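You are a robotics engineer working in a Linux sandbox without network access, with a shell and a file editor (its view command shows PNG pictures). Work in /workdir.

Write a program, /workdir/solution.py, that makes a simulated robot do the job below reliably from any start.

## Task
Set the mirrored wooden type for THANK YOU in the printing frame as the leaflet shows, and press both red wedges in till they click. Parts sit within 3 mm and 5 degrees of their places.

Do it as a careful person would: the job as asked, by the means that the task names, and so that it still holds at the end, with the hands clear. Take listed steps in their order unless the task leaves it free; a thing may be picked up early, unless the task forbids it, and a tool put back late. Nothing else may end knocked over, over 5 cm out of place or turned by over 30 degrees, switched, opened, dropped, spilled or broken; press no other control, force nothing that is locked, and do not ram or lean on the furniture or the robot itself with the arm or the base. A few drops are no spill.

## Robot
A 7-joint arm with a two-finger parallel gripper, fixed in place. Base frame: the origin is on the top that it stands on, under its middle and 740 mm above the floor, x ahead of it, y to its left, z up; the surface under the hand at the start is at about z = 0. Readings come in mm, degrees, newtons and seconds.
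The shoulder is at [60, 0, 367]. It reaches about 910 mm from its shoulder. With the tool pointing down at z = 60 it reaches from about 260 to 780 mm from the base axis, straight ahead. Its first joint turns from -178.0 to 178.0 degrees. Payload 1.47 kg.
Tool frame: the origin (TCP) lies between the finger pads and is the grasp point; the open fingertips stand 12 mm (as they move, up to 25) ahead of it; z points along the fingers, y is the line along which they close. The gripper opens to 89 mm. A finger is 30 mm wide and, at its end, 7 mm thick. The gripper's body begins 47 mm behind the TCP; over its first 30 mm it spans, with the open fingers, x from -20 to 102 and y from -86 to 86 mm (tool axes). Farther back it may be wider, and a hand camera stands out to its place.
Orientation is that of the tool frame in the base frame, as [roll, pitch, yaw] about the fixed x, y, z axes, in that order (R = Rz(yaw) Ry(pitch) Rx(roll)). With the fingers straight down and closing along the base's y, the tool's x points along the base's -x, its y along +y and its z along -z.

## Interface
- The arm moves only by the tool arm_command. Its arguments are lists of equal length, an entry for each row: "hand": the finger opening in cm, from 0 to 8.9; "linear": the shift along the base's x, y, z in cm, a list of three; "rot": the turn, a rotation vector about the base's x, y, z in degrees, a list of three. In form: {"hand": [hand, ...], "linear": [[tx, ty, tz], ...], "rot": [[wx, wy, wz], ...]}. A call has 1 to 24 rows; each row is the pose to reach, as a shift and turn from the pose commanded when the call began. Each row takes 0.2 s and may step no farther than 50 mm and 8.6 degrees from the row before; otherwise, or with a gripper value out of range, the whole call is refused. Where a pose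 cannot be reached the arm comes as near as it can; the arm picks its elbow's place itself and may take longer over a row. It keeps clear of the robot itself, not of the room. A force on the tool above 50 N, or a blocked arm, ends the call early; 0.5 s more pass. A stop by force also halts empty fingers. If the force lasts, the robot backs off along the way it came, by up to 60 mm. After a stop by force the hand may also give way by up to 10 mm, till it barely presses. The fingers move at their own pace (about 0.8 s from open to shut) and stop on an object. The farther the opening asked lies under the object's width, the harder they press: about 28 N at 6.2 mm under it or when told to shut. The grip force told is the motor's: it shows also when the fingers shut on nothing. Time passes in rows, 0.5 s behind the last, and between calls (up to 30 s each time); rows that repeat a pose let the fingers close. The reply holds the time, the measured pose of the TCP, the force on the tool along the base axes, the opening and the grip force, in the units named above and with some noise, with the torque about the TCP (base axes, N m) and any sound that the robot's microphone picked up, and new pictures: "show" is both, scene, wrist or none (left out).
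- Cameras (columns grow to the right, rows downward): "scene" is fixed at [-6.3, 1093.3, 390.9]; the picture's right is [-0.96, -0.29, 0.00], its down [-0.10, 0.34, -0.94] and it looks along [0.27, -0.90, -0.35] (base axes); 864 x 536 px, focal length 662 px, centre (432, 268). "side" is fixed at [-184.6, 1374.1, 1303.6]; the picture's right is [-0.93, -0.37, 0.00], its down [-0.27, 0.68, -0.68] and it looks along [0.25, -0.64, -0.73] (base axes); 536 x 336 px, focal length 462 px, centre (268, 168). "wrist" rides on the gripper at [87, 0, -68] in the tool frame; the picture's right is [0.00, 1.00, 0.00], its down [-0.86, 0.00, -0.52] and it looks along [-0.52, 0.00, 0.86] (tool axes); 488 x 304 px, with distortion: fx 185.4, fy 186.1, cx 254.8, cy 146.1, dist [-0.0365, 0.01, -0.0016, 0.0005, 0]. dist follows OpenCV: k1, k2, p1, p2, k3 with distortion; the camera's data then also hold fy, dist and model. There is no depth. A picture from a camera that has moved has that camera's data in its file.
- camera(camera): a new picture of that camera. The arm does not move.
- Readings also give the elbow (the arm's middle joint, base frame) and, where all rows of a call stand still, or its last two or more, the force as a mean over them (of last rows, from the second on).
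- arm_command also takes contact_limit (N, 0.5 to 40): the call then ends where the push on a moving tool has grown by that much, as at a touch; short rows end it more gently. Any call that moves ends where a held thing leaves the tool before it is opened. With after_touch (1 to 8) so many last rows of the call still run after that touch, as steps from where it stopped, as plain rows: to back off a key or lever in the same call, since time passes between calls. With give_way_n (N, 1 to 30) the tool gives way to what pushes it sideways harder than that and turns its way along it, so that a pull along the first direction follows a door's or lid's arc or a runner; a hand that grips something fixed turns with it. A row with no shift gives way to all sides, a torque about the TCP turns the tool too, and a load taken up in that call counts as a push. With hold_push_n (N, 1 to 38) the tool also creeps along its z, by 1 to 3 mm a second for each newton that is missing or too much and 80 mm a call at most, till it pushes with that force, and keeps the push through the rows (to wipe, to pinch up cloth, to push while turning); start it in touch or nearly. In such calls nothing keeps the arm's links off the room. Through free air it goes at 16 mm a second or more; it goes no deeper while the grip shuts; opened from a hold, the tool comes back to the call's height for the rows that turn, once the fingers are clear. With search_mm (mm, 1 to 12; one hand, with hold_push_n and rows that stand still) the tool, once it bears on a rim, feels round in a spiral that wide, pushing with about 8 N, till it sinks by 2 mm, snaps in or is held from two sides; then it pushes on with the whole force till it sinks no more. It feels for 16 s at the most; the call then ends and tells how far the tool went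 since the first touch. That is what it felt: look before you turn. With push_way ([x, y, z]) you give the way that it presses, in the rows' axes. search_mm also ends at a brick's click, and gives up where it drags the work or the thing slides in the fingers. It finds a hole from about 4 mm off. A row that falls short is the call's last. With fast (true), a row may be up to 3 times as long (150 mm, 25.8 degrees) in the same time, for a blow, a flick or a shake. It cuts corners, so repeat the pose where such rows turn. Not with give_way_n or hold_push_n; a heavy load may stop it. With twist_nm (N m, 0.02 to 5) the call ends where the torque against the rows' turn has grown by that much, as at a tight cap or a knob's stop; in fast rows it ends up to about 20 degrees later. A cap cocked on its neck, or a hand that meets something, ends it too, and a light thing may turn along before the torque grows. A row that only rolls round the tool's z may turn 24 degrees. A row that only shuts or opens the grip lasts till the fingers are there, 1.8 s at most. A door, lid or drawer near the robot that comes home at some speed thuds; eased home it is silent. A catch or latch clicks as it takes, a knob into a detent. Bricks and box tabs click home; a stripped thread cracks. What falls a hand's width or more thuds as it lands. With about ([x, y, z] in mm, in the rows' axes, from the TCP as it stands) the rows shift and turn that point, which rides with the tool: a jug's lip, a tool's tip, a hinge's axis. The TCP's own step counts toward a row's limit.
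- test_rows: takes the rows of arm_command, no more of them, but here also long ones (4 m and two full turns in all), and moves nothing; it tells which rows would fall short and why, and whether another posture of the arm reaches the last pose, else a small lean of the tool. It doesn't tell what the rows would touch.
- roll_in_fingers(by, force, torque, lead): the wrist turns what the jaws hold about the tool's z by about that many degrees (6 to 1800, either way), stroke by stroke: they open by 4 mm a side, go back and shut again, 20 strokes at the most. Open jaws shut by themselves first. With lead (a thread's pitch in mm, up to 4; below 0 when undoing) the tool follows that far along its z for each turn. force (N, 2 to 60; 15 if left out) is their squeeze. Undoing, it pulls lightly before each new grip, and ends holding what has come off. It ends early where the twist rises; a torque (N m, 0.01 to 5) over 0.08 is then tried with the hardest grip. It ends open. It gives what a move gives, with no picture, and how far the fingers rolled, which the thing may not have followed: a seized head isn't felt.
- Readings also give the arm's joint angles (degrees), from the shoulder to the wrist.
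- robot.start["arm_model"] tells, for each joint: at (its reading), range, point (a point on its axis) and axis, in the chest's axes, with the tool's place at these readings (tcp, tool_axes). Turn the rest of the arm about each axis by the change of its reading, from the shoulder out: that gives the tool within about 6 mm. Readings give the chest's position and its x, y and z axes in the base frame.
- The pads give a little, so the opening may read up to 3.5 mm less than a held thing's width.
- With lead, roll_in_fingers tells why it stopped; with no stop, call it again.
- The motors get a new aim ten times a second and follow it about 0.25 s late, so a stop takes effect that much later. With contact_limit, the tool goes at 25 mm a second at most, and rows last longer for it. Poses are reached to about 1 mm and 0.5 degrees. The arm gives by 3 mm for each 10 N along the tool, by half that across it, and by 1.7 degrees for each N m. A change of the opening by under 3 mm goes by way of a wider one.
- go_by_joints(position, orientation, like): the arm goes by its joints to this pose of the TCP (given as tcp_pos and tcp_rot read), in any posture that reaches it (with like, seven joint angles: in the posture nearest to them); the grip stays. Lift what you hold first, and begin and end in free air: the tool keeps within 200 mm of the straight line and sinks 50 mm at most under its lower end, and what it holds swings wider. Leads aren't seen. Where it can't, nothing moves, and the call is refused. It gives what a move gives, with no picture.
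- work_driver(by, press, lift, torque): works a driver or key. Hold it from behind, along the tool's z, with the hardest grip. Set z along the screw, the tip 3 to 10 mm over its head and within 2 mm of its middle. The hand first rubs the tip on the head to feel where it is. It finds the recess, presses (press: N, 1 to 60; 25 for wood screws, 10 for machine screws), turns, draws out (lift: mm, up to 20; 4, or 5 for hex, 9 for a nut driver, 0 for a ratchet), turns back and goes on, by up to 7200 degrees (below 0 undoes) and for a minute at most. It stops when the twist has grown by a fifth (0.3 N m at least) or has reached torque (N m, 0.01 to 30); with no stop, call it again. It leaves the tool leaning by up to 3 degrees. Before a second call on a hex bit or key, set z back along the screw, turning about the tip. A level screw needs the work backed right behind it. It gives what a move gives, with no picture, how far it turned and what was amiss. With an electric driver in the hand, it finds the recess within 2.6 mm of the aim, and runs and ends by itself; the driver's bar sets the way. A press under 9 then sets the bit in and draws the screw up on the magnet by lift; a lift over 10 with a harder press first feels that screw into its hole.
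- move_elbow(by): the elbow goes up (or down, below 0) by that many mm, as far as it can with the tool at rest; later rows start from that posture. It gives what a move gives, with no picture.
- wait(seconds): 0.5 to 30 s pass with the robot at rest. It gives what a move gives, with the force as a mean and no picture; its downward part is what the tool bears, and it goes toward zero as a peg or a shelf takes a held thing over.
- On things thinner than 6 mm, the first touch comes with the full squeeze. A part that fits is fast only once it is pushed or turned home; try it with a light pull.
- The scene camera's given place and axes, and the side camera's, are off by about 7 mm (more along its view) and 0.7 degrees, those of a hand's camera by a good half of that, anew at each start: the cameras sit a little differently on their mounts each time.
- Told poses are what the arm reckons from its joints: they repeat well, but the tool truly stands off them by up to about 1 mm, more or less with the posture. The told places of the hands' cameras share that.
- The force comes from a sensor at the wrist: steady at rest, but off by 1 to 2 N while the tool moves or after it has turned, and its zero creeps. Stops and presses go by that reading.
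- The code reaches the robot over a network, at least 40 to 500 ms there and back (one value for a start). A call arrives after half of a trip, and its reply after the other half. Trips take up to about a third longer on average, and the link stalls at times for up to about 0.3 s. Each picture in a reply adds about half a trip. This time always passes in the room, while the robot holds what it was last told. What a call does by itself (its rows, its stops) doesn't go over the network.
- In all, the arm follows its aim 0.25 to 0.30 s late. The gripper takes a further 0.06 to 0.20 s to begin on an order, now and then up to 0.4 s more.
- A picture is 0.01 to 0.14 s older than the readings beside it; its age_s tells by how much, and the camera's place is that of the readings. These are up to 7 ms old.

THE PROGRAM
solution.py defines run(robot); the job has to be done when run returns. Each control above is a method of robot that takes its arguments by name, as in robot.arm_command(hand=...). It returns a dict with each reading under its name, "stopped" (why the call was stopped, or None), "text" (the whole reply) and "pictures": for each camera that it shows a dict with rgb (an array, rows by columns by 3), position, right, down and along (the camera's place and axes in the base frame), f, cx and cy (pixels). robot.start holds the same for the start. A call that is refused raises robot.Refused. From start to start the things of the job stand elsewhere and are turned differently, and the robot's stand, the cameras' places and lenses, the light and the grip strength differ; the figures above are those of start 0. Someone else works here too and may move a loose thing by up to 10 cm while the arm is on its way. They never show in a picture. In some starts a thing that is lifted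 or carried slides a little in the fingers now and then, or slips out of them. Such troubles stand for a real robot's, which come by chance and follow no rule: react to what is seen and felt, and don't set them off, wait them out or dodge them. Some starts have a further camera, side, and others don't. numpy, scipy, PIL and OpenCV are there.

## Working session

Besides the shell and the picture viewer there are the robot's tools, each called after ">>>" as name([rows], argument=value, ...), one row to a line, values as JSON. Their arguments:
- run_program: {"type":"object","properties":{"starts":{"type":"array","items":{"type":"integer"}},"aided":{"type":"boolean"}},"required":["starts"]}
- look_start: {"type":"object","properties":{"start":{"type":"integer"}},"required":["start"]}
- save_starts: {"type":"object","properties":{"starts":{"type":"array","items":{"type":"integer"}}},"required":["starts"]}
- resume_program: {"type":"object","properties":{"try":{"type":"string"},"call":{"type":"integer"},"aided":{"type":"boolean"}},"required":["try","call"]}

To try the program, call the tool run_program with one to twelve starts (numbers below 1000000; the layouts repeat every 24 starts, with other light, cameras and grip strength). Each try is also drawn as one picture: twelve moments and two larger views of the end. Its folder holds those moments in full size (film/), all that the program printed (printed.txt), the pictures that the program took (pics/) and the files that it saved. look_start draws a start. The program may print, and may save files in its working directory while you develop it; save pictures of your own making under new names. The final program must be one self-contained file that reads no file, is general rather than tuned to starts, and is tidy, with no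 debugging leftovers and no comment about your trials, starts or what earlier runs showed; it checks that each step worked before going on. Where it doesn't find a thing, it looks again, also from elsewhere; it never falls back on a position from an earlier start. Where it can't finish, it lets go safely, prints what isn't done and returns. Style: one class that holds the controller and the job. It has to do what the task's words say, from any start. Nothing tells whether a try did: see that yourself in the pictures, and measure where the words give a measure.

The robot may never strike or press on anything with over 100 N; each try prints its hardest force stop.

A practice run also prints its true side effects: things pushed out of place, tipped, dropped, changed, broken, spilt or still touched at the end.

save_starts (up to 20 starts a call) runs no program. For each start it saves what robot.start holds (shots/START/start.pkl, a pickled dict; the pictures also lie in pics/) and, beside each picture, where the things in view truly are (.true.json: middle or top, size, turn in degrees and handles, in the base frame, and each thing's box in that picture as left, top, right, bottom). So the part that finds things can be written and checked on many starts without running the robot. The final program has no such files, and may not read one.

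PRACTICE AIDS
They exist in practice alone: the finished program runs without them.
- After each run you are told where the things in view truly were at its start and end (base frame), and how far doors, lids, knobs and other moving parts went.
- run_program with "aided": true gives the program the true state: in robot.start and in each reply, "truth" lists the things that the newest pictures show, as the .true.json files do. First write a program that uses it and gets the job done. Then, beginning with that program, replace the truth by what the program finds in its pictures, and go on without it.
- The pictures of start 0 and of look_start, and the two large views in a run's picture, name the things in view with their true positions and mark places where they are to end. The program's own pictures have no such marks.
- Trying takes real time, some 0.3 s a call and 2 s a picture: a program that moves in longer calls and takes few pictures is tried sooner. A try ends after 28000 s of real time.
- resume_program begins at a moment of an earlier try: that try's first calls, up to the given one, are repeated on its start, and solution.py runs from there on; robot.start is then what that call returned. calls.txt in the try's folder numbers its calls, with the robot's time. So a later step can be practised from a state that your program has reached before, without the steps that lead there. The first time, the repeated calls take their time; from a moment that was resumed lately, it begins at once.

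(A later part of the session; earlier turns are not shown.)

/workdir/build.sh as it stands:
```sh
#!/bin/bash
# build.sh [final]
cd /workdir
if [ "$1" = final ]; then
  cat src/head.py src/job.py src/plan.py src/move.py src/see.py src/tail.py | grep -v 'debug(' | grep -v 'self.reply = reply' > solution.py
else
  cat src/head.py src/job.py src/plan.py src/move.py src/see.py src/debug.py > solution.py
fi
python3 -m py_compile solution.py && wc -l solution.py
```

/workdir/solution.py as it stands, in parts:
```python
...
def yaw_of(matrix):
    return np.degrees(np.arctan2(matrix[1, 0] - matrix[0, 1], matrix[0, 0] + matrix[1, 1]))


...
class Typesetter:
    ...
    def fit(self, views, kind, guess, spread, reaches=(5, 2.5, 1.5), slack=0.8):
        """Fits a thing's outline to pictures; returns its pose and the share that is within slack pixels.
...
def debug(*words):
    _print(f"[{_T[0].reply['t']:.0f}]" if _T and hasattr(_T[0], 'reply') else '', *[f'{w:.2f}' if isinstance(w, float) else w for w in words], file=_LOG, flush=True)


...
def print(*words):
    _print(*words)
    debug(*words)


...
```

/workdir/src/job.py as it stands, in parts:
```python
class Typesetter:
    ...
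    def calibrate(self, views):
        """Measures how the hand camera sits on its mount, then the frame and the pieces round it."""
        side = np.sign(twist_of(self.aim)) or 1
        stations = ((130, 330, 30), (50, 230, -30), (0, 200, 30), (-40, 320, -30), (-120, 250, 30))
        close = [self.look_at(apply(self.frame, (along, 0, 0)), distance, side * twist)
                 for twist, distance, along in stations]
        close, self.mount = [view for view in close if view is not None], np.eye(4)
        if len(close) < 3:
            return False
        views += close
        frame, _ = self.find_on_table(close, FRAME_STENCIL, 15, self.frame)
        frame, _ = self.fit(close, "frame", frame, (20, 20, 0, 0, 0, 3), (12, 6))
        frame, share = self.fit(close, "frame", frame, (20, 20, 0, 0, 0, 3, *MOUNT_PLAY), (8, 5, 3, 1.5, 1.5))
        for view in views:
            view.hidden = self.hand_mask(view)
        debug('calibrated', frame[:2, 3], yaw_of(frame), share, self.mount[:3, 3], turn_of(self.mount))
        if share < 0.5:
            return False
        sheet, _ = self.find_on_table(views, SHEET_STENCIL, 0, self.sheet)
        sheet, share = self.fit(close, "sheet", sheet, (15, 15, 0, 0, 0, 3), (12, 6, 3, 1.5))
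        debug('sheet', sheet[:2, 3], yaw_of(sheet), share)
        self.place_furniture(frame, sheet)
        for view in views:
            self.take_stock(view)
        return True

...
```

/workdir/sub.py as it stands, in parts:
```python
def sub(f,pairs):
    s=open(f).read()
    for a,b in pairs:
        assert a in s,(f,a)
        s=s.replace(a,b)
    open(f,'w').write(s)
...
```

>>> run_program(starts=[156,158,159,160,161,162,164,165,166,167,168,175])

```text
start 156: the program ran to its end; ended at 417 s after 235 calls; force stops 0; side effects: none; picture: runs/027_start156/film.png
truly, at the start (base frame, mm): letter t block middle [546.0, -369.0, 12.0], turned 15.0 degrees; letter h block middle [314.0, -106.0, 12.0], turned -68.0 degrees; letter a block middle [640.0, -307.0, 12.0], turned 107.0 degrees; letter n block middle [383.0, -363.0, 12.0], turned 169.0 degrees; letter k block middle [847.0, -222.0, 12.0], turned 125.0 degrees; letter y block middle [217.0, -423.0, 12.0], turned -57.0 degrees; letter o block middle [577.0, -199.0, 12.0], turned -154.0 degrees; letter u block middle [615.0, -374.0, 12.0], turned -41.0 degrees; diamond block middle [182.0, -327.0, 12.0], turned -132.0 degrees; locking wedge middle [262.0, -287.0, 11.0], turned 124.0 degrees; locking wedge middle [426.0, -421.0, 11.0], turned -172.0 degrees; printing leaflet middle [421.0, -580.0, 133.0], turned 179.0 degrees; letter l block middle [115.0, -250.0, 12.0], turned -174.0 degrees; printing frame middle [430.0, -245.0, 9.0], turned -180.0 degrees
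truly, at the end (base frame, mm): letter t block middle [354.0, -278.0, 20.0], turned -180.0 degrees; letter h block middle [386.0, -278.0, 20.0], turned 0.0 degrees; letter a block middle [419.0, -278.0, 20.0], turned -180.0 degrees; letter n block middle [454.0, -278.0, 20.0], turned -180.0 degrees; letter k block middle [487.0, -278.0, 20.0], turned -180.0 degrees; letter y block middle [356.0, -212.0, 20.0], turned -180.0 degrees; letter o block middle [391.0, -211.0, 20.0], turned -180.0 degrees; letter u block middle [424.0, -211.0, 20.0], turned -180.0 degrees; diamond block middle [472.0, -211.0, 20.0], turned 0.0 degrees; locking wedge middle [513.0, -278.0, 19.0], turned -180.0 degrees; locking wedge middle [513.0, -211.0, 19.0], turned 180.0 degrees; printing frame middle [430.0, -245.0, 9.0], turned -180.0 degrees; printing leaflet middle [421.0, -580.0, 133.0], turned 179.0 degrees; letter e block middle [745.0, -248.0, 12.0], turned 176.0 degrees; letter l block middle [115.0, -250.0, 12.0], turned -174.0 degrees
THANK YOU is set and both wedges have clicked.

start 158: the program ran to its end; ended at 382 s after 264 calls; force stops 0; side effects: none; picture: runs/027_start158/film.png
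truly, at the start (base frame, mm): letter t block middle [140.0, 565.0, 12.0], turned -14.0 degrees; letter h block middle [70.0, 500.0, 12.0], turned 172.0 degrees; letter a block middle [541.0, 480.0, 12.0], turned 136.0 degrees; letter n block middle [169.0, 126.0, 12.0], turned 134.0 degrees; letter k block middle [631.0, 459.0, 12.0], turned 129.0 degrees; letter y block middle [257.0, 210.0, 12.0], turned 87.0 degrees; letter o block middle [372.0, 505.0, 12.0], turned 172.0 degrees; letter u block middle [406.0, 640.0, 12.0], turned -32.0 degrees; diamond block middle [337.0, 238.0, 12.0], turned 100.0 degrees; locking wedge middle [332.0, 619.0, 11.0], turned 10.0 degrees; locking wedge middle [406.0, 363.0, 11.0], turned -163.0 degrees; printing leaflet middle [524.0, 192.0, 133.0], turned -136.0 degrees; printing frame middle [230.0, 378.0, 9.0], turned -135.0 degrees; letter l block middle [11.0, 152.0, 12.0], turned -129.0 degrees
truly, at the end (base frame, mm): letter t block middle [200.0, 301.0, 20.0], turned -135.0 degrees; letter h block middle [222.0, 323.0, 20.0], turned -135.0 degrees; letter a block middle [246.0, 347.0, 20.0], turned -135.0 degrees; letter n block middle [270.0, 371.0, 20.0], turned 45.0 degrees; letter k block middle [294.0, 395.0, 20.0], turned -135.0 degrees; letter y block middle [154.0, 349.0, 20.0], turned -135.0 degrees; letter o block middle [179.0, 374.0, 20.0], turned -135.0 degrees; letter u block middle [202.0, 398.0, 20.0], turned -135.0 degrees; diamond block middle [236.0, 431.0, 20.0], turned 45.0 degrees; locking wedge middle [264.0, 460.0, 19.0], turned 45.0 degrees; locking wedge middle [312.0, 413.0, 19.0], turned -135.0 degrees; printing frame middle [230.0, 378.0, 9.0], turned -135.0 degrees; letter e block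 middle [455.0, 599.0, 12.0], turned -139.0 degrees; printing leaflet middle [524.0, 192.0, 133.0], turned -136.0 degrees; letter l block middle [11.0, 152.0, 12.0], turned -129.0 degrees
THANK YOU is set and both wedges have clicked.

start 159: the program ran to its end; ended at 452 s after 301 calls; force stops 0; side effects: none; picture: runs/027_start159/film.png
truly, at the start (base frame, mm): letter t block middle [472.0, 454.0, 12.0], turned -121.0 degrees; letter h block middle [530.0, 196.0, 12.0], turned -169.0 degrees; letter a block middle [601.0, 261.0, 12.0], turned -81.0 degrees; letter n block middle [394.0, 399.0, 12.0], turned 134.0 degrees; letter k block middle [642.0, 384.0, 12.0], turned 45.0 degrees; letter y block middle [317.0, 47.0, 12.0], turned -78.0 degrees; letter o block middle [568.0, 325.0, 12.0], turned 94.0 degrees; letter u block middle [687.0, 242.0, 12.0], turned 57.0 degrees; diamond block middle [243.0, 87.0, 12.0], turned -77.0 degrees; locking wedge middle [169.0, 58.0, 11.0], turned -155.0 degrees; locking wedge middle [415.0, 110.0, 11.0], turned -68.0 degrees; printing frame middle [371.0, 237.0, 9.0], turned -135.0 degrees
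truly, at the end (base frame, mm): letter t block middle [342.0, 159.0, 20.0], turned -135.0 degrees; letter h block middle [364.0, 182.0, 20.0], turned -135.0 degrees; letter a block middle [387.0, 205.0, 20.0], turned -135.0 degrees; letter n block middle [412.0, 230.0, 20.0], turned 45.0 degrees; letter k block middle [436.0, 253.0, 20.0], turned -135.0 degrees; letter y block middle [295.0, 208.0, 20.0], turned -135.0 degrees; letter o block middle [320.0, 233.0, 20.0], turned 45.0 degrees; letter u block middle [343.0, 257.0, 20.0], turned -135.0 degrees; diamond block middle [377.0, 290.0, 20.0], turned -135.0 degrees; locking wedge middle [406.0, 319.0, 19.0], turned -135.0 degrees; locking wedge middle [453.0, 271.0, 19.0], turned -136.0 degrees; printing frame middle [371.0, 237.0, 9.0], turned -135.0 degrees; printing leaflet middle [526.0, -53.0, 133.0], turned -136.0 degrees; letter e block middle [596.0, 457.0, 12.0], turned -139.0 degrees; letter l block middle [152.0, 11.0, 12.0], turned -129.0 degrees
THANK YOU is set and both wedges have clicked.

start 160: the program ran to its end; ended at 506 s after 309 calls; force stops 0; side effects: none; picture: runs/027_start160/film.png
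truly, at the start (base frame, mm): letter t block middle [296.0, 586.0, 12.0], turned 8.0 degrees; letter h block middle [189.0, 238.0, 12.0], turned 94.0 degrees; letter a block middle [261.0, 523.0, 12.0], turned -65.0 degrees; letter n block middle [28.0, 438.0, 12.0], turned -82.0 degrees; letter k block middle [137.0, 665.0, 12.0], turned 12.0 degrees; letter y block middle [66.0, 318.0, 12.0], turned -55.0 degrees; letter o block middle [238.0, 777.0, 12.0], turned -51.0 degrees; letter u block middle [303.0, 678.0, 12.0], turned 79.0 degrees; diamond block middle [349.0, 265.0, 12.0], turned 43.0 degrees; locking wedge middle [312.0, 373.0, 11.0], turned 80.0 degrees; locking wedge middle [208.0, 344.0, 11.0], turned -112.0 degrees; printing frame middle [145.0, 480.0, 9.0], turned -90.0 degrees
truly, at the end (base frame, mm): letter t block middle [179.0, 404.0, 20.0], turned -90.0 degrees; letter h block middle [179.0, 436.0, 20.0], turned 90.0 degrees; letter a block middle [178.0, 469.0, 20.0], turned -90.0 degrees; letter n block middle [179.0, 504.0, 20.0], turned -90.0 degrees; letter k block middle [179.0, 537.0, 20.0], turned -90.0 degrees; letter y block middle [112.0, 406.0, 20.0], turned -90.0 degrees; letter o block middle [112.0, 441.0, 20.0], turned -90.0 degrees; letter u block middle [112.0, 474.0, 20.0], turned -90.0 degrees; diamond block middle [112.0, 521.0, 20.0], turned 90.0 degrees; locking wedge middle [179.0, 562.0, 19.0], turned 90.0 degrees; locking wedge middle [112.0, 562.0, 19.0], turned -90.0 degrees; printing frame middle [145.0, 480.0, 9.0], turned -90.0 degrees; letter e block middle [148.0, 795.0, 12.0], turned -94.0 degrees; printing leaflet middle [494.0, 539.0, 133.0], turned -90.0 degrees; letter l block middle [150.0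, 165.0, 12.0], turned -84.0 degrees
THANK YOU is set and both wedges have clicked.

start 161: the program ran to its end; ended at 375 s after 246 calls; force stops 0; side effects: none; picture: runs/027_start161/film.png
truly, at the start (base frame, mm): letter t block middle [519.0, 62.0, 12.0], turned -125.0 degrees; letter h block middle [232.0, 8.0, 12.0], turned -143.0 degrees; letter a block middle [530.0, 227.0, 12.0], turned -25.0 degrees; letter n block middle [199.0, 95.0, 12.0], turned -171.0 degrees; letter k block middle [322.0, 366.0, 12.0], turned -95.0 degrees; letter y block middle [407.0, -47.0, 12.0], turned -172.0 degrees; letter o block middle [533.0, 334.0, 12.0], turned 42.0 degrees; letter u block middle [467.0, 281.0, 12.0], turned -102.0 degrees; diamond block middle [434.0, -142.0, 12.0], turned -169.0 degrees; locking wedge middle [588.0, 254.0, 11.0], turned -104.0 degrees; locking wedge middle [451.0, 89.0, 11.0], turned 59.0 degrees; printing leaflet middle [678.0, 3.0, 133.0], turned -138.0 degrees; letter l block middle [152.0, -60.0, 12.0], turned -129.0 degrees
truly, at the end (base frame, mm): letter t block middle [341.0, 89.0, 20.0], turned -135.0 degrees; letter h block middle [364.0, 111.0, 20.0], turned -135.0 degrees; letter a block middle [387.0, 135.0, 20.0], turned -135.0 degrees; letter n block middle [412.0, 159.0, 20.0], turned -135.0 degrees; letter k block middle [435.0, 183.0, 20.0], turned -135.0 degrees; letter y block middle [295.0, 137.0, 20.0], turned -135.0 degrees; letter o block middle [320.0, 162.0, 20.0], turned 45.0 degrees; letter u block middle [344.0, 186.0, 20.0], turned -135.0 degrees; diamond block middle [377.0, 219.0, 20.0], turned 45.0 degrees; locking wedge middle [406.0, 248.0, 19.0], turned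 -135.0 degrees; locking wedge middle [453.0, 201.0, 19.0], turned 45.0 degrees; printing frame middle [371.0, 166.0, 9.0], turned -135.0 degrees; printing leaflet middle [678.0, 3.0, 133.0], turned -138.0 degrees; letter e block middle [596.0, 387.0, 12.0], turned -139.0 degrees; letter l block middle [152.0, -60.0, 12.0], turned -129.0 degrees
THANK YOU is set and both wedges have clicked.

start 162: the program ran to its end; ended at 474 s after 331 calls; force stops 0; side effects: none; picture: runs/027_start162/film.png
truly, at the start (base frame, mm): letter t block middle [347.0, 665.0, 12.0], turned 26.0 degrees; letter h block middle [437.0, -13.0, 12.0], turned 25.0 degrees; letter a block middle [314.0, 470.0, 12.0], turned 103.0 degrees; letter n block middle [334.0, 45.0, 12.0], turned -63.0 degrees; letter k block middle [222.0, 485.0, 12.0], turned -160.0 degrees; letter y block middle [224.0, 108.0, 12.0], turned 102.0 degrees; letter o block middle [380.0, 594.0, 12.0], turned -53.0 degrees; letter u block middle [386.0, 287.0, 12.0], turned -75.0 degrees; diamond block middle [314.0, -109.0, 12.0], turned 139.0 degrees; locking wedge middle [442.0, 385.0, 11.0], turned 81.0 degrees; locking wedge middle [392.0, 181.0, 11.0], turned -51.0 degrees; printing leaflet middle [600.0, 245.0, 133.0], turned -88.0 degrees; letter l block middle [250.0, -35.0, 12.0], turned -84.0 degrees; printing frame middle [245.0, 280.0, 9.0], turned -90.0 degrees
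truly, at the end (base frame, mm): letter t block middle [279.0, 204.0, 20.0], turned -90.0 degrees; letter h block middle [279.0, 236.0, 20.0], turned 90.0 degrees; letter a block middle [279.0, 269.0, 20.0], turned -90.0 degrees; letter n block middle [279.0, 304.0, 20.0], turned 90.0 degrees; letter k block middle [278.0, 337.0, 20.0], turned -90.0 degrees; letter y block middle [212.0, 206.0, 20.0], turned -90.0 degrees; letter o block middle [212.0, 241.0, 20.0], turned -90.0 degrees; letter u block middle [212.0, 274.0, 20.0], turned -90.0 degrees; diamond block middle [212.0, 321.0, 20.0], turned -90.0 degrees; locking wedge middle [211.0, 362.0, 19.0], turned 90.0 degrees; locking wedge middle [278.0, 362.0, 19.0], turned -90.0 degrees; printing frame middle [245.0, 280.0, 9.0], turned -90.0 degrees; letter e block middle [248.0, 595.0, 12.0], turned -94.0 degrees; printing leaflet middle [600.0, 245.0, 133.0], turned -88.0 degrees; letter l block middle [250.0, -35.0, 12.0], turned -84.0 degrees
Y: the piece slipped out of the fingers.
Y: the piece slipped out of the fingers.
D: the piece slipped out of the fingers.
THANK YOU is set and both wedges have clicked.

start 164: the program ran to its end; ended at 521 s after 318 calls; force stops 0; side effects: none; picture: runs/027_start164/film.png
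truly, at the start (base frame, mm): letter t block middle [280.0, 326.0, 12.0], turned -157.0 degrees; letter h block middle [807.0, 361.0, 12.0], turned 176.0 degrees; letter a block middle [168.0, 476.0, 12.0], turned 14.0 degrees; letter n block middle [461.0, 379.0, 12.0], turned -164.0 degrees; letter k block middle [340.0, 210.0, 12.0], turned 91.0 degrees; letter y block middle [656.0, 392.0, 12.0], turned 45.0 degrees; letter o block middle [366.0, 306.0, 12.0], turned -1.0 degrees; letter u block middle [123.0, 277.0, 12.0], turned 100.0 degrees; diamond block middle [754.0, 242.0, 12.0], turned -28.0 degrees; locking wedge middle [703.0, 338.0, 11.0], turned 79.0 degrees; locking wedge middle [540.0, 363.0, 11.0], turned -156.0 degrees; printing frame middle [520.0, 245.0, 9.0], turned 0.0 degrees; printing leaflet middle [512.0, 580.0, 133.0], turned -7.0 degrees; letter e block middle [205.0, 248.0, 12.0], turned -4.0 degrees
truly, at the end (base frame, mm): letter t block middle [596.0, 279.0, 20.0], turned 0.0 degrees; letter h block middle [564.0, 279.0, 20.0], turned -179.0 degrees; letter a block middle [531.0, 279.0, 20.0], turned 1.0 degrees; letter n block middle [496.0, 278.0, 20.0], turned -179.0 degrees; letter k block middle [462.0, 279.0, 20.0], turned 0.0 degrees; letter y block middle [594.0, 212.0, 20.0], turned 0.0 degrees; letter o block middle [559.0, 211.0, 20.0], turned 0.0 degrees; letter u block middle [525.0, 212.0, 20.0], turned 0.0 degrees; diamond block middle [478.0, 212.0, 20.0], turned 0.0 degrees; locking wedge middle [437.0, 212.0, 19.0], turned 0.0 degrees; locking wedge middle [438.0, 279.0, 19.0], turned -180.0 degrees; printing frame middle [520.0, 245.0, 9.0], turned 0.0 degrees; printing leaflet middle [512.0, 580.0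, 133.0], turned -7.0 degrees; letter l block middle [835.0, 250.0, 12.0], turned 6.0 degrees; letter e block middle [205.0, 248.0, 12.0], turned -4.0 degrees
T: the fingers did not close on the piece.
THANK YOU is set and both wedges have clicked.

start 165: the program ran to its end; ended at 429 s after 246 calls; force stops 0; side effects: none; picture: runs/027_start165/film.png
truly, at the start (base frame, mm): letter t block middle [461.0, -344.0, 12.0], turned 50.0 degrees; letter h block middle [99.0, -288.0, 12.0], turned -161.0 degrees; letter a block middle [557.0, -325.0, 12.0], turned -90.0 degrees; letter n block middle [196.0, -64.0, 12.0], turned 105.0 degrees; letter k block middle [384.0, -83.0, 12.0], turned -174.0 degrees; letter y block middle [173.0, -422.0, 12.0], turned -98.0 degrees; letter o block middle [706.0, -314.0, 12.0], turned 117.0 degrees; letter u block middle [380.0, -401.0, 12.0], turned 161.0 degrees; diamond block middle [14.0, -324.0, 12.0], turned -59.0 degrees; locking wedge middle [64.0, -399.0, 11.0], turned 19.0 degrees; locking wedge middle [264.0, -389.0, 11.0], turned 34.0 degrees; printing frame middle [280.0, -245.0, 9.0], turned -180.0 degrees; letter e block middle [595.0, -248.0, 12.0], turned 176.0 degrees; printing leaflet middle [230.0, -586.0, 133.0], turned 174.0 degrees
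truly, at the end (base frame, mm): letter t block middle [204.0, -279.0, 20.0], turned -180.0 degrees; letter h block middle [236.0, -279.0, 20.0], turned 0.0 degrees; letter a block middle [269.0, -279.0, 20.0], turned -180.0 degrees; letter n block middle [304.0, -278.0, 20.0], turned -180.0 degrees; letter k block middle [337.0, -279.0, 20.0], turned -180.0 degrees; letter y block middle [206.0, -211.0, 20.0], turned -180.0 degrees; letter o block middle [241.0, -212.0, 20.0], turned -180.0 degrees; letter u block middle [274.0, -211.0, 20.0], turned -180.0 degrees; diamond block middle [322.0, -212.0, 20.0], turned 0.0 degrees; locking wedge middle [362.0, -211.0, 19.0], turned 0.0 degrees; locking wedge middle [363.0, -278.0, 19.0], turned 0.0 degrees; printing frame middle [280.0, -245.0, 9.0], turned -180.0 degrees; letter e block middle [595.0, -248.0, 12.0], turned 176.0 degrees; printing leaflet middle [230.0, -586.0, 133.0], turned 174.0 degrees; letter l block middle [-35.0, -250.0, 12.0], turned -174.0 degrees
THANK YOU is set and both wedges have clicked.

start 166: the program ran to its end; ended at 417 s after 248 calls; force stops 0; side effects: none; picture: runs/027_start166/film.png
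truly, at the start (base frame, mm): letter t block middle [175.0, 363.0, 12.0], turned 81.0 degrees; letter h block middle [461.0, 282.0, 12.0], turned -63.0 degrees; letter a block middle [342.0, 115.0, 12.0], turned 111.0 degrees; letter n block middle [682.0, 9.0, 12.0], turned 29.0 degrees; letter k block middle [337.0, 216.0, 12.0], turned -140.0 degrees; letter y block middle [653.0, 337.0, 12.0], turned 72.0 degrees; letter o block middle [428.0, 33.0, 12.0], turned -165.0 degrees; letter u block middle [342.0, 317.0, 12.0], turned 39.0 degrees; diamond block middle [549.0, 291.0, 12.0], turned 109.0 degrees; locking wedge middle [239.0, 294.0, 11.0], turned -164.0 degrees; locking wedge middle [725.0, 279.0, 11.0], turned -67.0 degrees; letter e block middle [205.0, 148.0, 12.0], turned -4.0 degrees; printing leaflet middle [437.0, 497.0, 133.0], turned 0.0 degrees
truly, at the end (base frame, mm): letter t block middle [596.0, 179.0, 20.0], turned 0.0 degrees; letter h block middle [564.0, 178.0, 20.0], turned 0.0 degrees; letter a block middle [531.0, 178.0, 20.0], turned 0.0 degrees; letter n block middle [496.0, 178.0, 20.0], turned 0.0 degrees; letter k block middle [463.0, 178.0, 20.0], turned 0.0 degrees; letter y block middle [594.0, 112.0, 20.0], turned 0.0 degrees; letter o block middle [559.0, 111.0, 20.0], turned -180.0 degrees; letter u block middle [526.0, 111.0, 20.0], turned 0.0 degrees; diamond block middle [478.0, 111.0, 20.0], turned 180.0 degrees; locking wedge middle [438.0, 111.0, 19.0], turned 180.0 degrees; locking wedge middle [438.0, 178.0, 19.0], turned -180.0 degrees; printing frame middle [520.0, 145.0, 9.0], turned 0.0 degrees; letter l block middle [835.0, 150.0, 12.0], turned 6.0 degrees; printing leaflet middle [437.0, 497.0,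 133.0], turned 0.0 degrees; letter e block middle [205.0, 148.0, 12.0], turned -4.0 degrees
THANK YOU is set and both wedges have clicked.

start 167: the program ran to its end; ended at 353 s after 248 calls; force stops 0; side effects: none; picture: runs/027_start167/film.png
truly, at the start (base frame, mm): letter t block middle [418.0, 235.0, 12.0], turned -140.0 degrees; letter h block middle [522.0, -79.0, 12.0], turned 24.0 degrees; letter a block middle [697.0, 125.0, 12.0], turned -30.0 degrees; letter n block middle [228.0, -64.0, 12.0], turned -103.0 degrees; letter k block middle [592.0, 109.0, 12.0], turned 125.0 degrees; letter y block middle [307.0, -159.0, 12.0], turned 149.0 degrees; letter o block middle [698.0, 224.0, 12.0], turned 76.0 degrees; letter u block middle [481.0, 125.0, 12.0], turned -53.0 degrees; diamond block middle [181.0, -288.0, 12.0], turned -86.0 degrees; locking wedge middle [592.0, 29.0, 11.0], turned -102.0 degrees; locking wedge middle [365.0, -209.0, 11.0], turned 35.0 degrees; printing frame middle [371.0, 25.0, 9.0], turned -135.0 degrees; letter e block middle [596.0, 245.0, 12.0], turned -139.0 degrees
truly, at the end (base frame, mm): letter t block middle [341.0, -52.0, 20.0], turned -135.0 degrees; letter h block middle [364.0, -30.0, 20.0], turned 45.0 degrees; letter a block middle [387.0, -7.0, 20.0], turned -135.0 degrees; letter n block middle [412.0, 18.0, 20.0], turned -135.0 degrees; letter k block middle [435.0, 41.0, 20.0], turned -135.0 degrees; letter y block middle [295.0, -4.0, 20.0], turned -135.0 degrees; letter o block middle [320.0, 20.0, 20.0], turned 45.0 degrees; letter u block middle [344.0, 44.0, 20.0], turned -135.0 degrees; diamond block middle [377.0, 77.0, 20.0], turned 45.0 degrees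; locking wedge middle [406.0, 107.0, 19.0], turned -135.0 degrees; locking wedge middle [453.0, 59.0, 19.0], turned 44.0 degrees; printing frame middle [371.0, 25.0, 9.0], turned -135.0 degrees; printing leaflet middle [608.0, -207.0, 133.0], turned -138.0 degrees; letter e block middle [596.0, 245.0, 12.0], turned -139.0 degrees; letter l block middle [152.0, -202.0, 12.0], turned -129.0 degrees
O: the piece slipped out of the fingers.
THANK YOU is set and both wedges have clicked.

start 168: the program ran to its end; ended at 350 s after 245 calls; force stops 0; side effects: none; picture: runs/027_start168/film.png
truly, at the start (base frame, mm): letter t block middle [270.0, 619.0, 12.0], turned 126.0 degrees; letter h block middle [329.0, 436.0, 12.0], turned -167.0 degrees; letter a block middle [348.0, 523.0, 12.0], turned -141.0 degrees; letter n block middle [272.0, 150.0, 12.0], turned 24.0 degrees; letter k block middle [45.0, 602.0, 12.0], turned -108.0 degrees; letter y block middle [169.0, -45.0, 12.0], turned -3.0 degrees; letter o block middle [240.0, 535.0, 12.0], turned 65.0 degrees; letter u block middle [351.0, 606.0, 12.0], turned -13.0 degrees; diamond block middle [398.0, 67.0, 12.0], turned -111.0 degrees; locking wedge middle [294.0, 76.0, 11.0], turned -39.0 degrees; locking wedge middle [66.0, 513.0, 11.0], turned -113.0 degrees; printing frame middle [195.0, 330.0, 9.0], turned -90.0 degrees
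truly, at the end (base frame, mm): letter t block middle [228.0, 254.0, 20.0], turned -90.0 degrees; letter h block middle [228.0, 286.0, 20.0], turned -90.0 degrees; letter a block middle [229.0, 319.0, 20.0], turned -90.0 degrees; letter n block middle [229.0, 354.0, 20.0], turned 90.0 degrees; letter k block middle [228.0, 387.0, 20.0], turned -90.0 degrees; letter y block middle [162.0, 256.0, 20.0], turned -90.0 degrees; letter o block middle [162.0, 291.0, 20.0], turned 90.0 degrees; letter u block middle [162.0, 324.0, 20.0], turned -90.0 degrees; diamond block middle [162.0, 371.0, 20.0], turned -90.0 degrees; locking wedge middle [162.0, 412.0, 19.0], turned 90.0 degrees; locking wedge middle [229.0, 412.0, 19.0], turned -90.0 degrees; printing frame middle [195.0, 330.0, 9.0], turned -90.0 degrees; printing leaflet middle [537.0, 363.0, 133.0], turned -95.0 degrees; letter e block middle [198.0, 645.0, 12.0], turned -94.0 degrees; letter l block middle [200.0, 15.0, 12.0], turned -84.0 degrees
THANK YOU is set and both wedges have clicked.

start 175: the program ran to its end; ended at 587 s after 390 calls; force stops 0; side effects: none; picture: runs/027_start175/film.png
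truly, at the start (base frame, mm): letter t block middle [258.0, 511.0, 12.0], turned -87.0 degrees; letter h block middle [178.0, 82.0, 12.0], turned -141.0 degrees; letter a block middle [63.0, 466.0, 12.0], turned 35.0 degrees; letter n block middle [342.0, 132.0, 12.0], turned -89.0 degrees; letter k block middle [523.0, 617.0, 12.0], turned 167.0 degrees; letter y block middle [265.0, 44.0, 12.0], turned 25.0 degrees; letter o block middle [299.0, 438.0, 12.0], turned 157.0 degrees; letter u block middle [129.0, 297.0, 12.0], turned 178.0 degrees; diamond block middle [458.0, 33.0, 12.0], turned 22.0 degrees; locking wedge middle [407.0, 310.0, 11.0], turned 118.0 degrees; locking wedge middle [333.0, 546.0, 11.0], turned -22.0 degrees; printing frame middle [245.0, 280.0, 9.0], turned -90.0 degrees; letter e block middle [248.0, 595.0, 12.0], turned -94.0 degrees
truly, at the end (base frame, mm): letter t block middle [279.0, 204.0, 20.0], turned -90.0 degrees; letter h block middle [279.0, 236.0, 20.0], turned -90.0 degrees; letter a block middle [279.0, 269.0, 20.0], turned -90.0 degrees; letter n block middle [279.0, 304.0, 20.0], turned -90.0 degrees; letter k block middle [279.0, 337.0, 20.0], turned -90.0 degrees; letter y block middle [212.0, 206.0, 20.0], turned -90.0 degrees; letter o block middle [212.0, 240.0, 20.0], turned -90.0 degrees; letter u block middle [212.0, 274.0, 20.0], turned -90.0 degrees; diamond block middle [212.0, 321.0, 20.0], turned 90.0 degrees; locking wedge middle [279.0, 362.0, 19.0], turned 90.0 degrees; locking wedge middle [212.0, 362.0, 19.0], turned -91.0 degrees; printing frame middle [245.0, 280.0, 9.0], turned -90.0 degrees; printing leaflet middle [578.0, 347.0, 133.0], turned -88.0 degrees; letter e block middle [248.0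, 595.0, 12.0], turned -94.0 degrees; letter l block middle [250.0, -35.0, 12.0], turned -84.0 degrees
H: the piece slipped out of the fingers.
K: the piece slipped out of the fingers.
THANK YOU is set and both wedges have clicked.
```

```bash
cd /workdir; cp -r src src_027; ./build.sh final; grep -n -i -E "debug|traceback|pickle|open\(|truth|aided|start [0-9]|run [0-9]|trial|TODO|self\.force|\.fits|piece\.view" solution.py; python3 -m pyflakes solution.py 2>&1 | head; awk 'length>120' solution.py | wc -l; grep -n "^class\|^def run\|^import\|^from" solution.py; grep -n "#" solution.py | cut -c1-170; tail -8 solution.py
```

```text
1530 solution.py
python3.13: No module named pyflakes
0
7:from contextlib import suppress
8:from functools import lru_cache
9:from itertools import islice, product
10:from types import SimpleNamespace as Record
12:import cv2
13:import numpy as np
14:from numpy.linalg import inv, norm
15:from scipy.optimize import least_squares
16:from scipy.spatial.transform import Rotation
257:class Setback(Exception):
261:class Typesetter:
1529:def run(robot):
18:# The leaflet's rows, each from the closed end of the frame on. D is the diamond block.
22:# The frame and its pieces.
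32:SHOULDER_Z = 21.0  # the wooden face on which a letter stands
36:# Outlines of the raised faces as seen from above: counterclockwise, holes clockwise.
63:# The leaflet's stand, from the middle of the sheet's lower edge. Behind it comes the wall.
67:CLOSE = 270.0        # a piece seen from nearer than this is known well enough to be grasped
68:WORK_RADIUS = 560.0  # how far from the frame pieces are looked for
70:# What the table shows of the frame and of the sheet: colour, x from and to, y from and to, weight.
80:# The robot: boxes are (low corner, high corner).
88:MOUNT_PLAY = (5, 5, 10, 0.8, 0.8, 0.8)  # of the hand camera, along and about its axes
92:TIP_HEIGHT = 12.0  # of the fingertips over a held piece's foot: they stay above the frame's walls
93:LIFT = 45.0        # of a carried piece's foot over the table
94:HOVER = 55.0       # of the hand over a grasp, while it looks
95:# Ways for the hand, lowest first: its least height, and its least and greatest distance from the base.
269:        self.astray = None  # the kind of the piece in work, from its pick until it is set or found again
276:    # ------------------------------------------------------------------ the job
354:                # It may have been knocked over.
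388:            # A wedge is looked at from where the red bar is not behind it.
395:            # A piece that sits high in the fingers is let go just above the floor of its row.
422:        # A wedge that has clicked is locked in its place.
509:    # ------------------------------------------------------------------ knowing where things are
656:            # One picture doesn't tell whether a wedge that has been handled still stands upright.
685:            # Unlike the table's wooden edge, a block has the green top all round it.
723:            # Of poses that fit alike, the one that has slid least is the likeliest.
742:    # ------------------------------------------------------------------ planning
986:    # ------------------------------------------------------------------ moving
1045:        # In free air the readings tell how far the reckoned aim has drifted from the robot's own.
1077:    # ------------------------------------------------------------------ pictures
1106:            # Each of these steps up by about one or more on entering what it names.
1183:    # ------------------------------------------------------------------ fitting outlines
1234:            if signal == "light":  # creases, from a lit upper face to a shaded side
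1295:    # ------------------------------------------------------------------ finding the frame and the leaflet
1339:    # ------------------------------------------------------------------ finding pieces
1449:    # ------------------------------------------------------------------ finding a piece that lies anyhow
1506:        # The best guesses each try small changes, and now and then the turns that leave a box much the same.
1519:        # The outline tells apart those ways of lying that fill the pictures alike.
        poses, shares = (np.array(column) for column in zip(*fits))
        qualities = rate((poses @ middle)[:, :3, 3], poses[:, :3, :3])[1]
        scores = shares + 0.5 * qualities
        return poses[scores.argmax()], scores.max()


def run(robot):
    Typesetter(robot).run()
```

```bash
cd /workdir && python3 - <<'EOF'
from sub import *
sub('src/job.py',[('''        sheet, share = self.fit(close, "sheet", sheet, (15, 15, 0, 0, 0, 3), (12, 6, 3, 1.5))
        debug('sheet', sheet[:2, 3], yaw_of(sheet), share)
''','''        sheet, _ = self.fit(close, "sheet", sheet, (15, 15, 0, 0, 0, 3), (12, 6, 3, 1.5))
        debug('sheet', sheet[:2, 3], yaw_of(sheet), _)
''')])
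EOF
./build.sh final; python3 - <<'EOF'
import ast,builtins,symtable,re
src=open('/workdir/solution.py').read()
top=symtable.symtable(src,'s','exec')
G={s.get_name() for s in top.get_symbols() if s.is_assigned() or s.is_imported() or s.is_namespace()}
used=set()
def walk(t):
    for s in t.get_symbols():
        if s.is_referenced() and (s.is_global() or t is top):
            used.add(s.get_name())
            if s.get_name() not in G and not hasattr(builtins,s.get_name()): print('undefined',t.get_name(),s.get_name())
    for c in t.get_children(): walk(c)
walk(top); print('unused globals',G-used)
tree=ast.parse(src)
for f in ast.walk(tree):
    if isinstance(f,ast.FunctionDef):
        st={n.id for n in ast.walk(f) if isinstance(n,ast.Name) and isinstance(n.ctx,ast.Store)}
        ld={n.id for n in ast.walk(f) if isinstance(n,ast.Name) and isinstance(n.ctx,ast.Load)}
        if st-ld-{'_'}: print('unused local',f.name,st-ld-{'_'})
cls=[n for n in tree.body if isinstance(n,ast.ClassDef)][-1]
M={n.name for n in cls.body if isinstance(n,ast.FunctionDef)}
A={(n.attr,type(n.ctx).__name__) for n in ast.walk(cls) if isinstance(n,ast.Attribute) and isinstance(n.value,ast.Name) and n.value.id=='self'}
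L={a for a,c in A if c=='Load'}; S={a for a,c in A if c=='Store'}
print('missing',L-S-M,'unused',(S|M)-L)
EOF
md5sum solution.py; cp solution.py final_a.py
```

```text
1530 solution.py
unused globals {'run'}
missing set() unused {'run', '__init__'}
089654152ba660e0a8b3951dd4e085e7  solution.py
```

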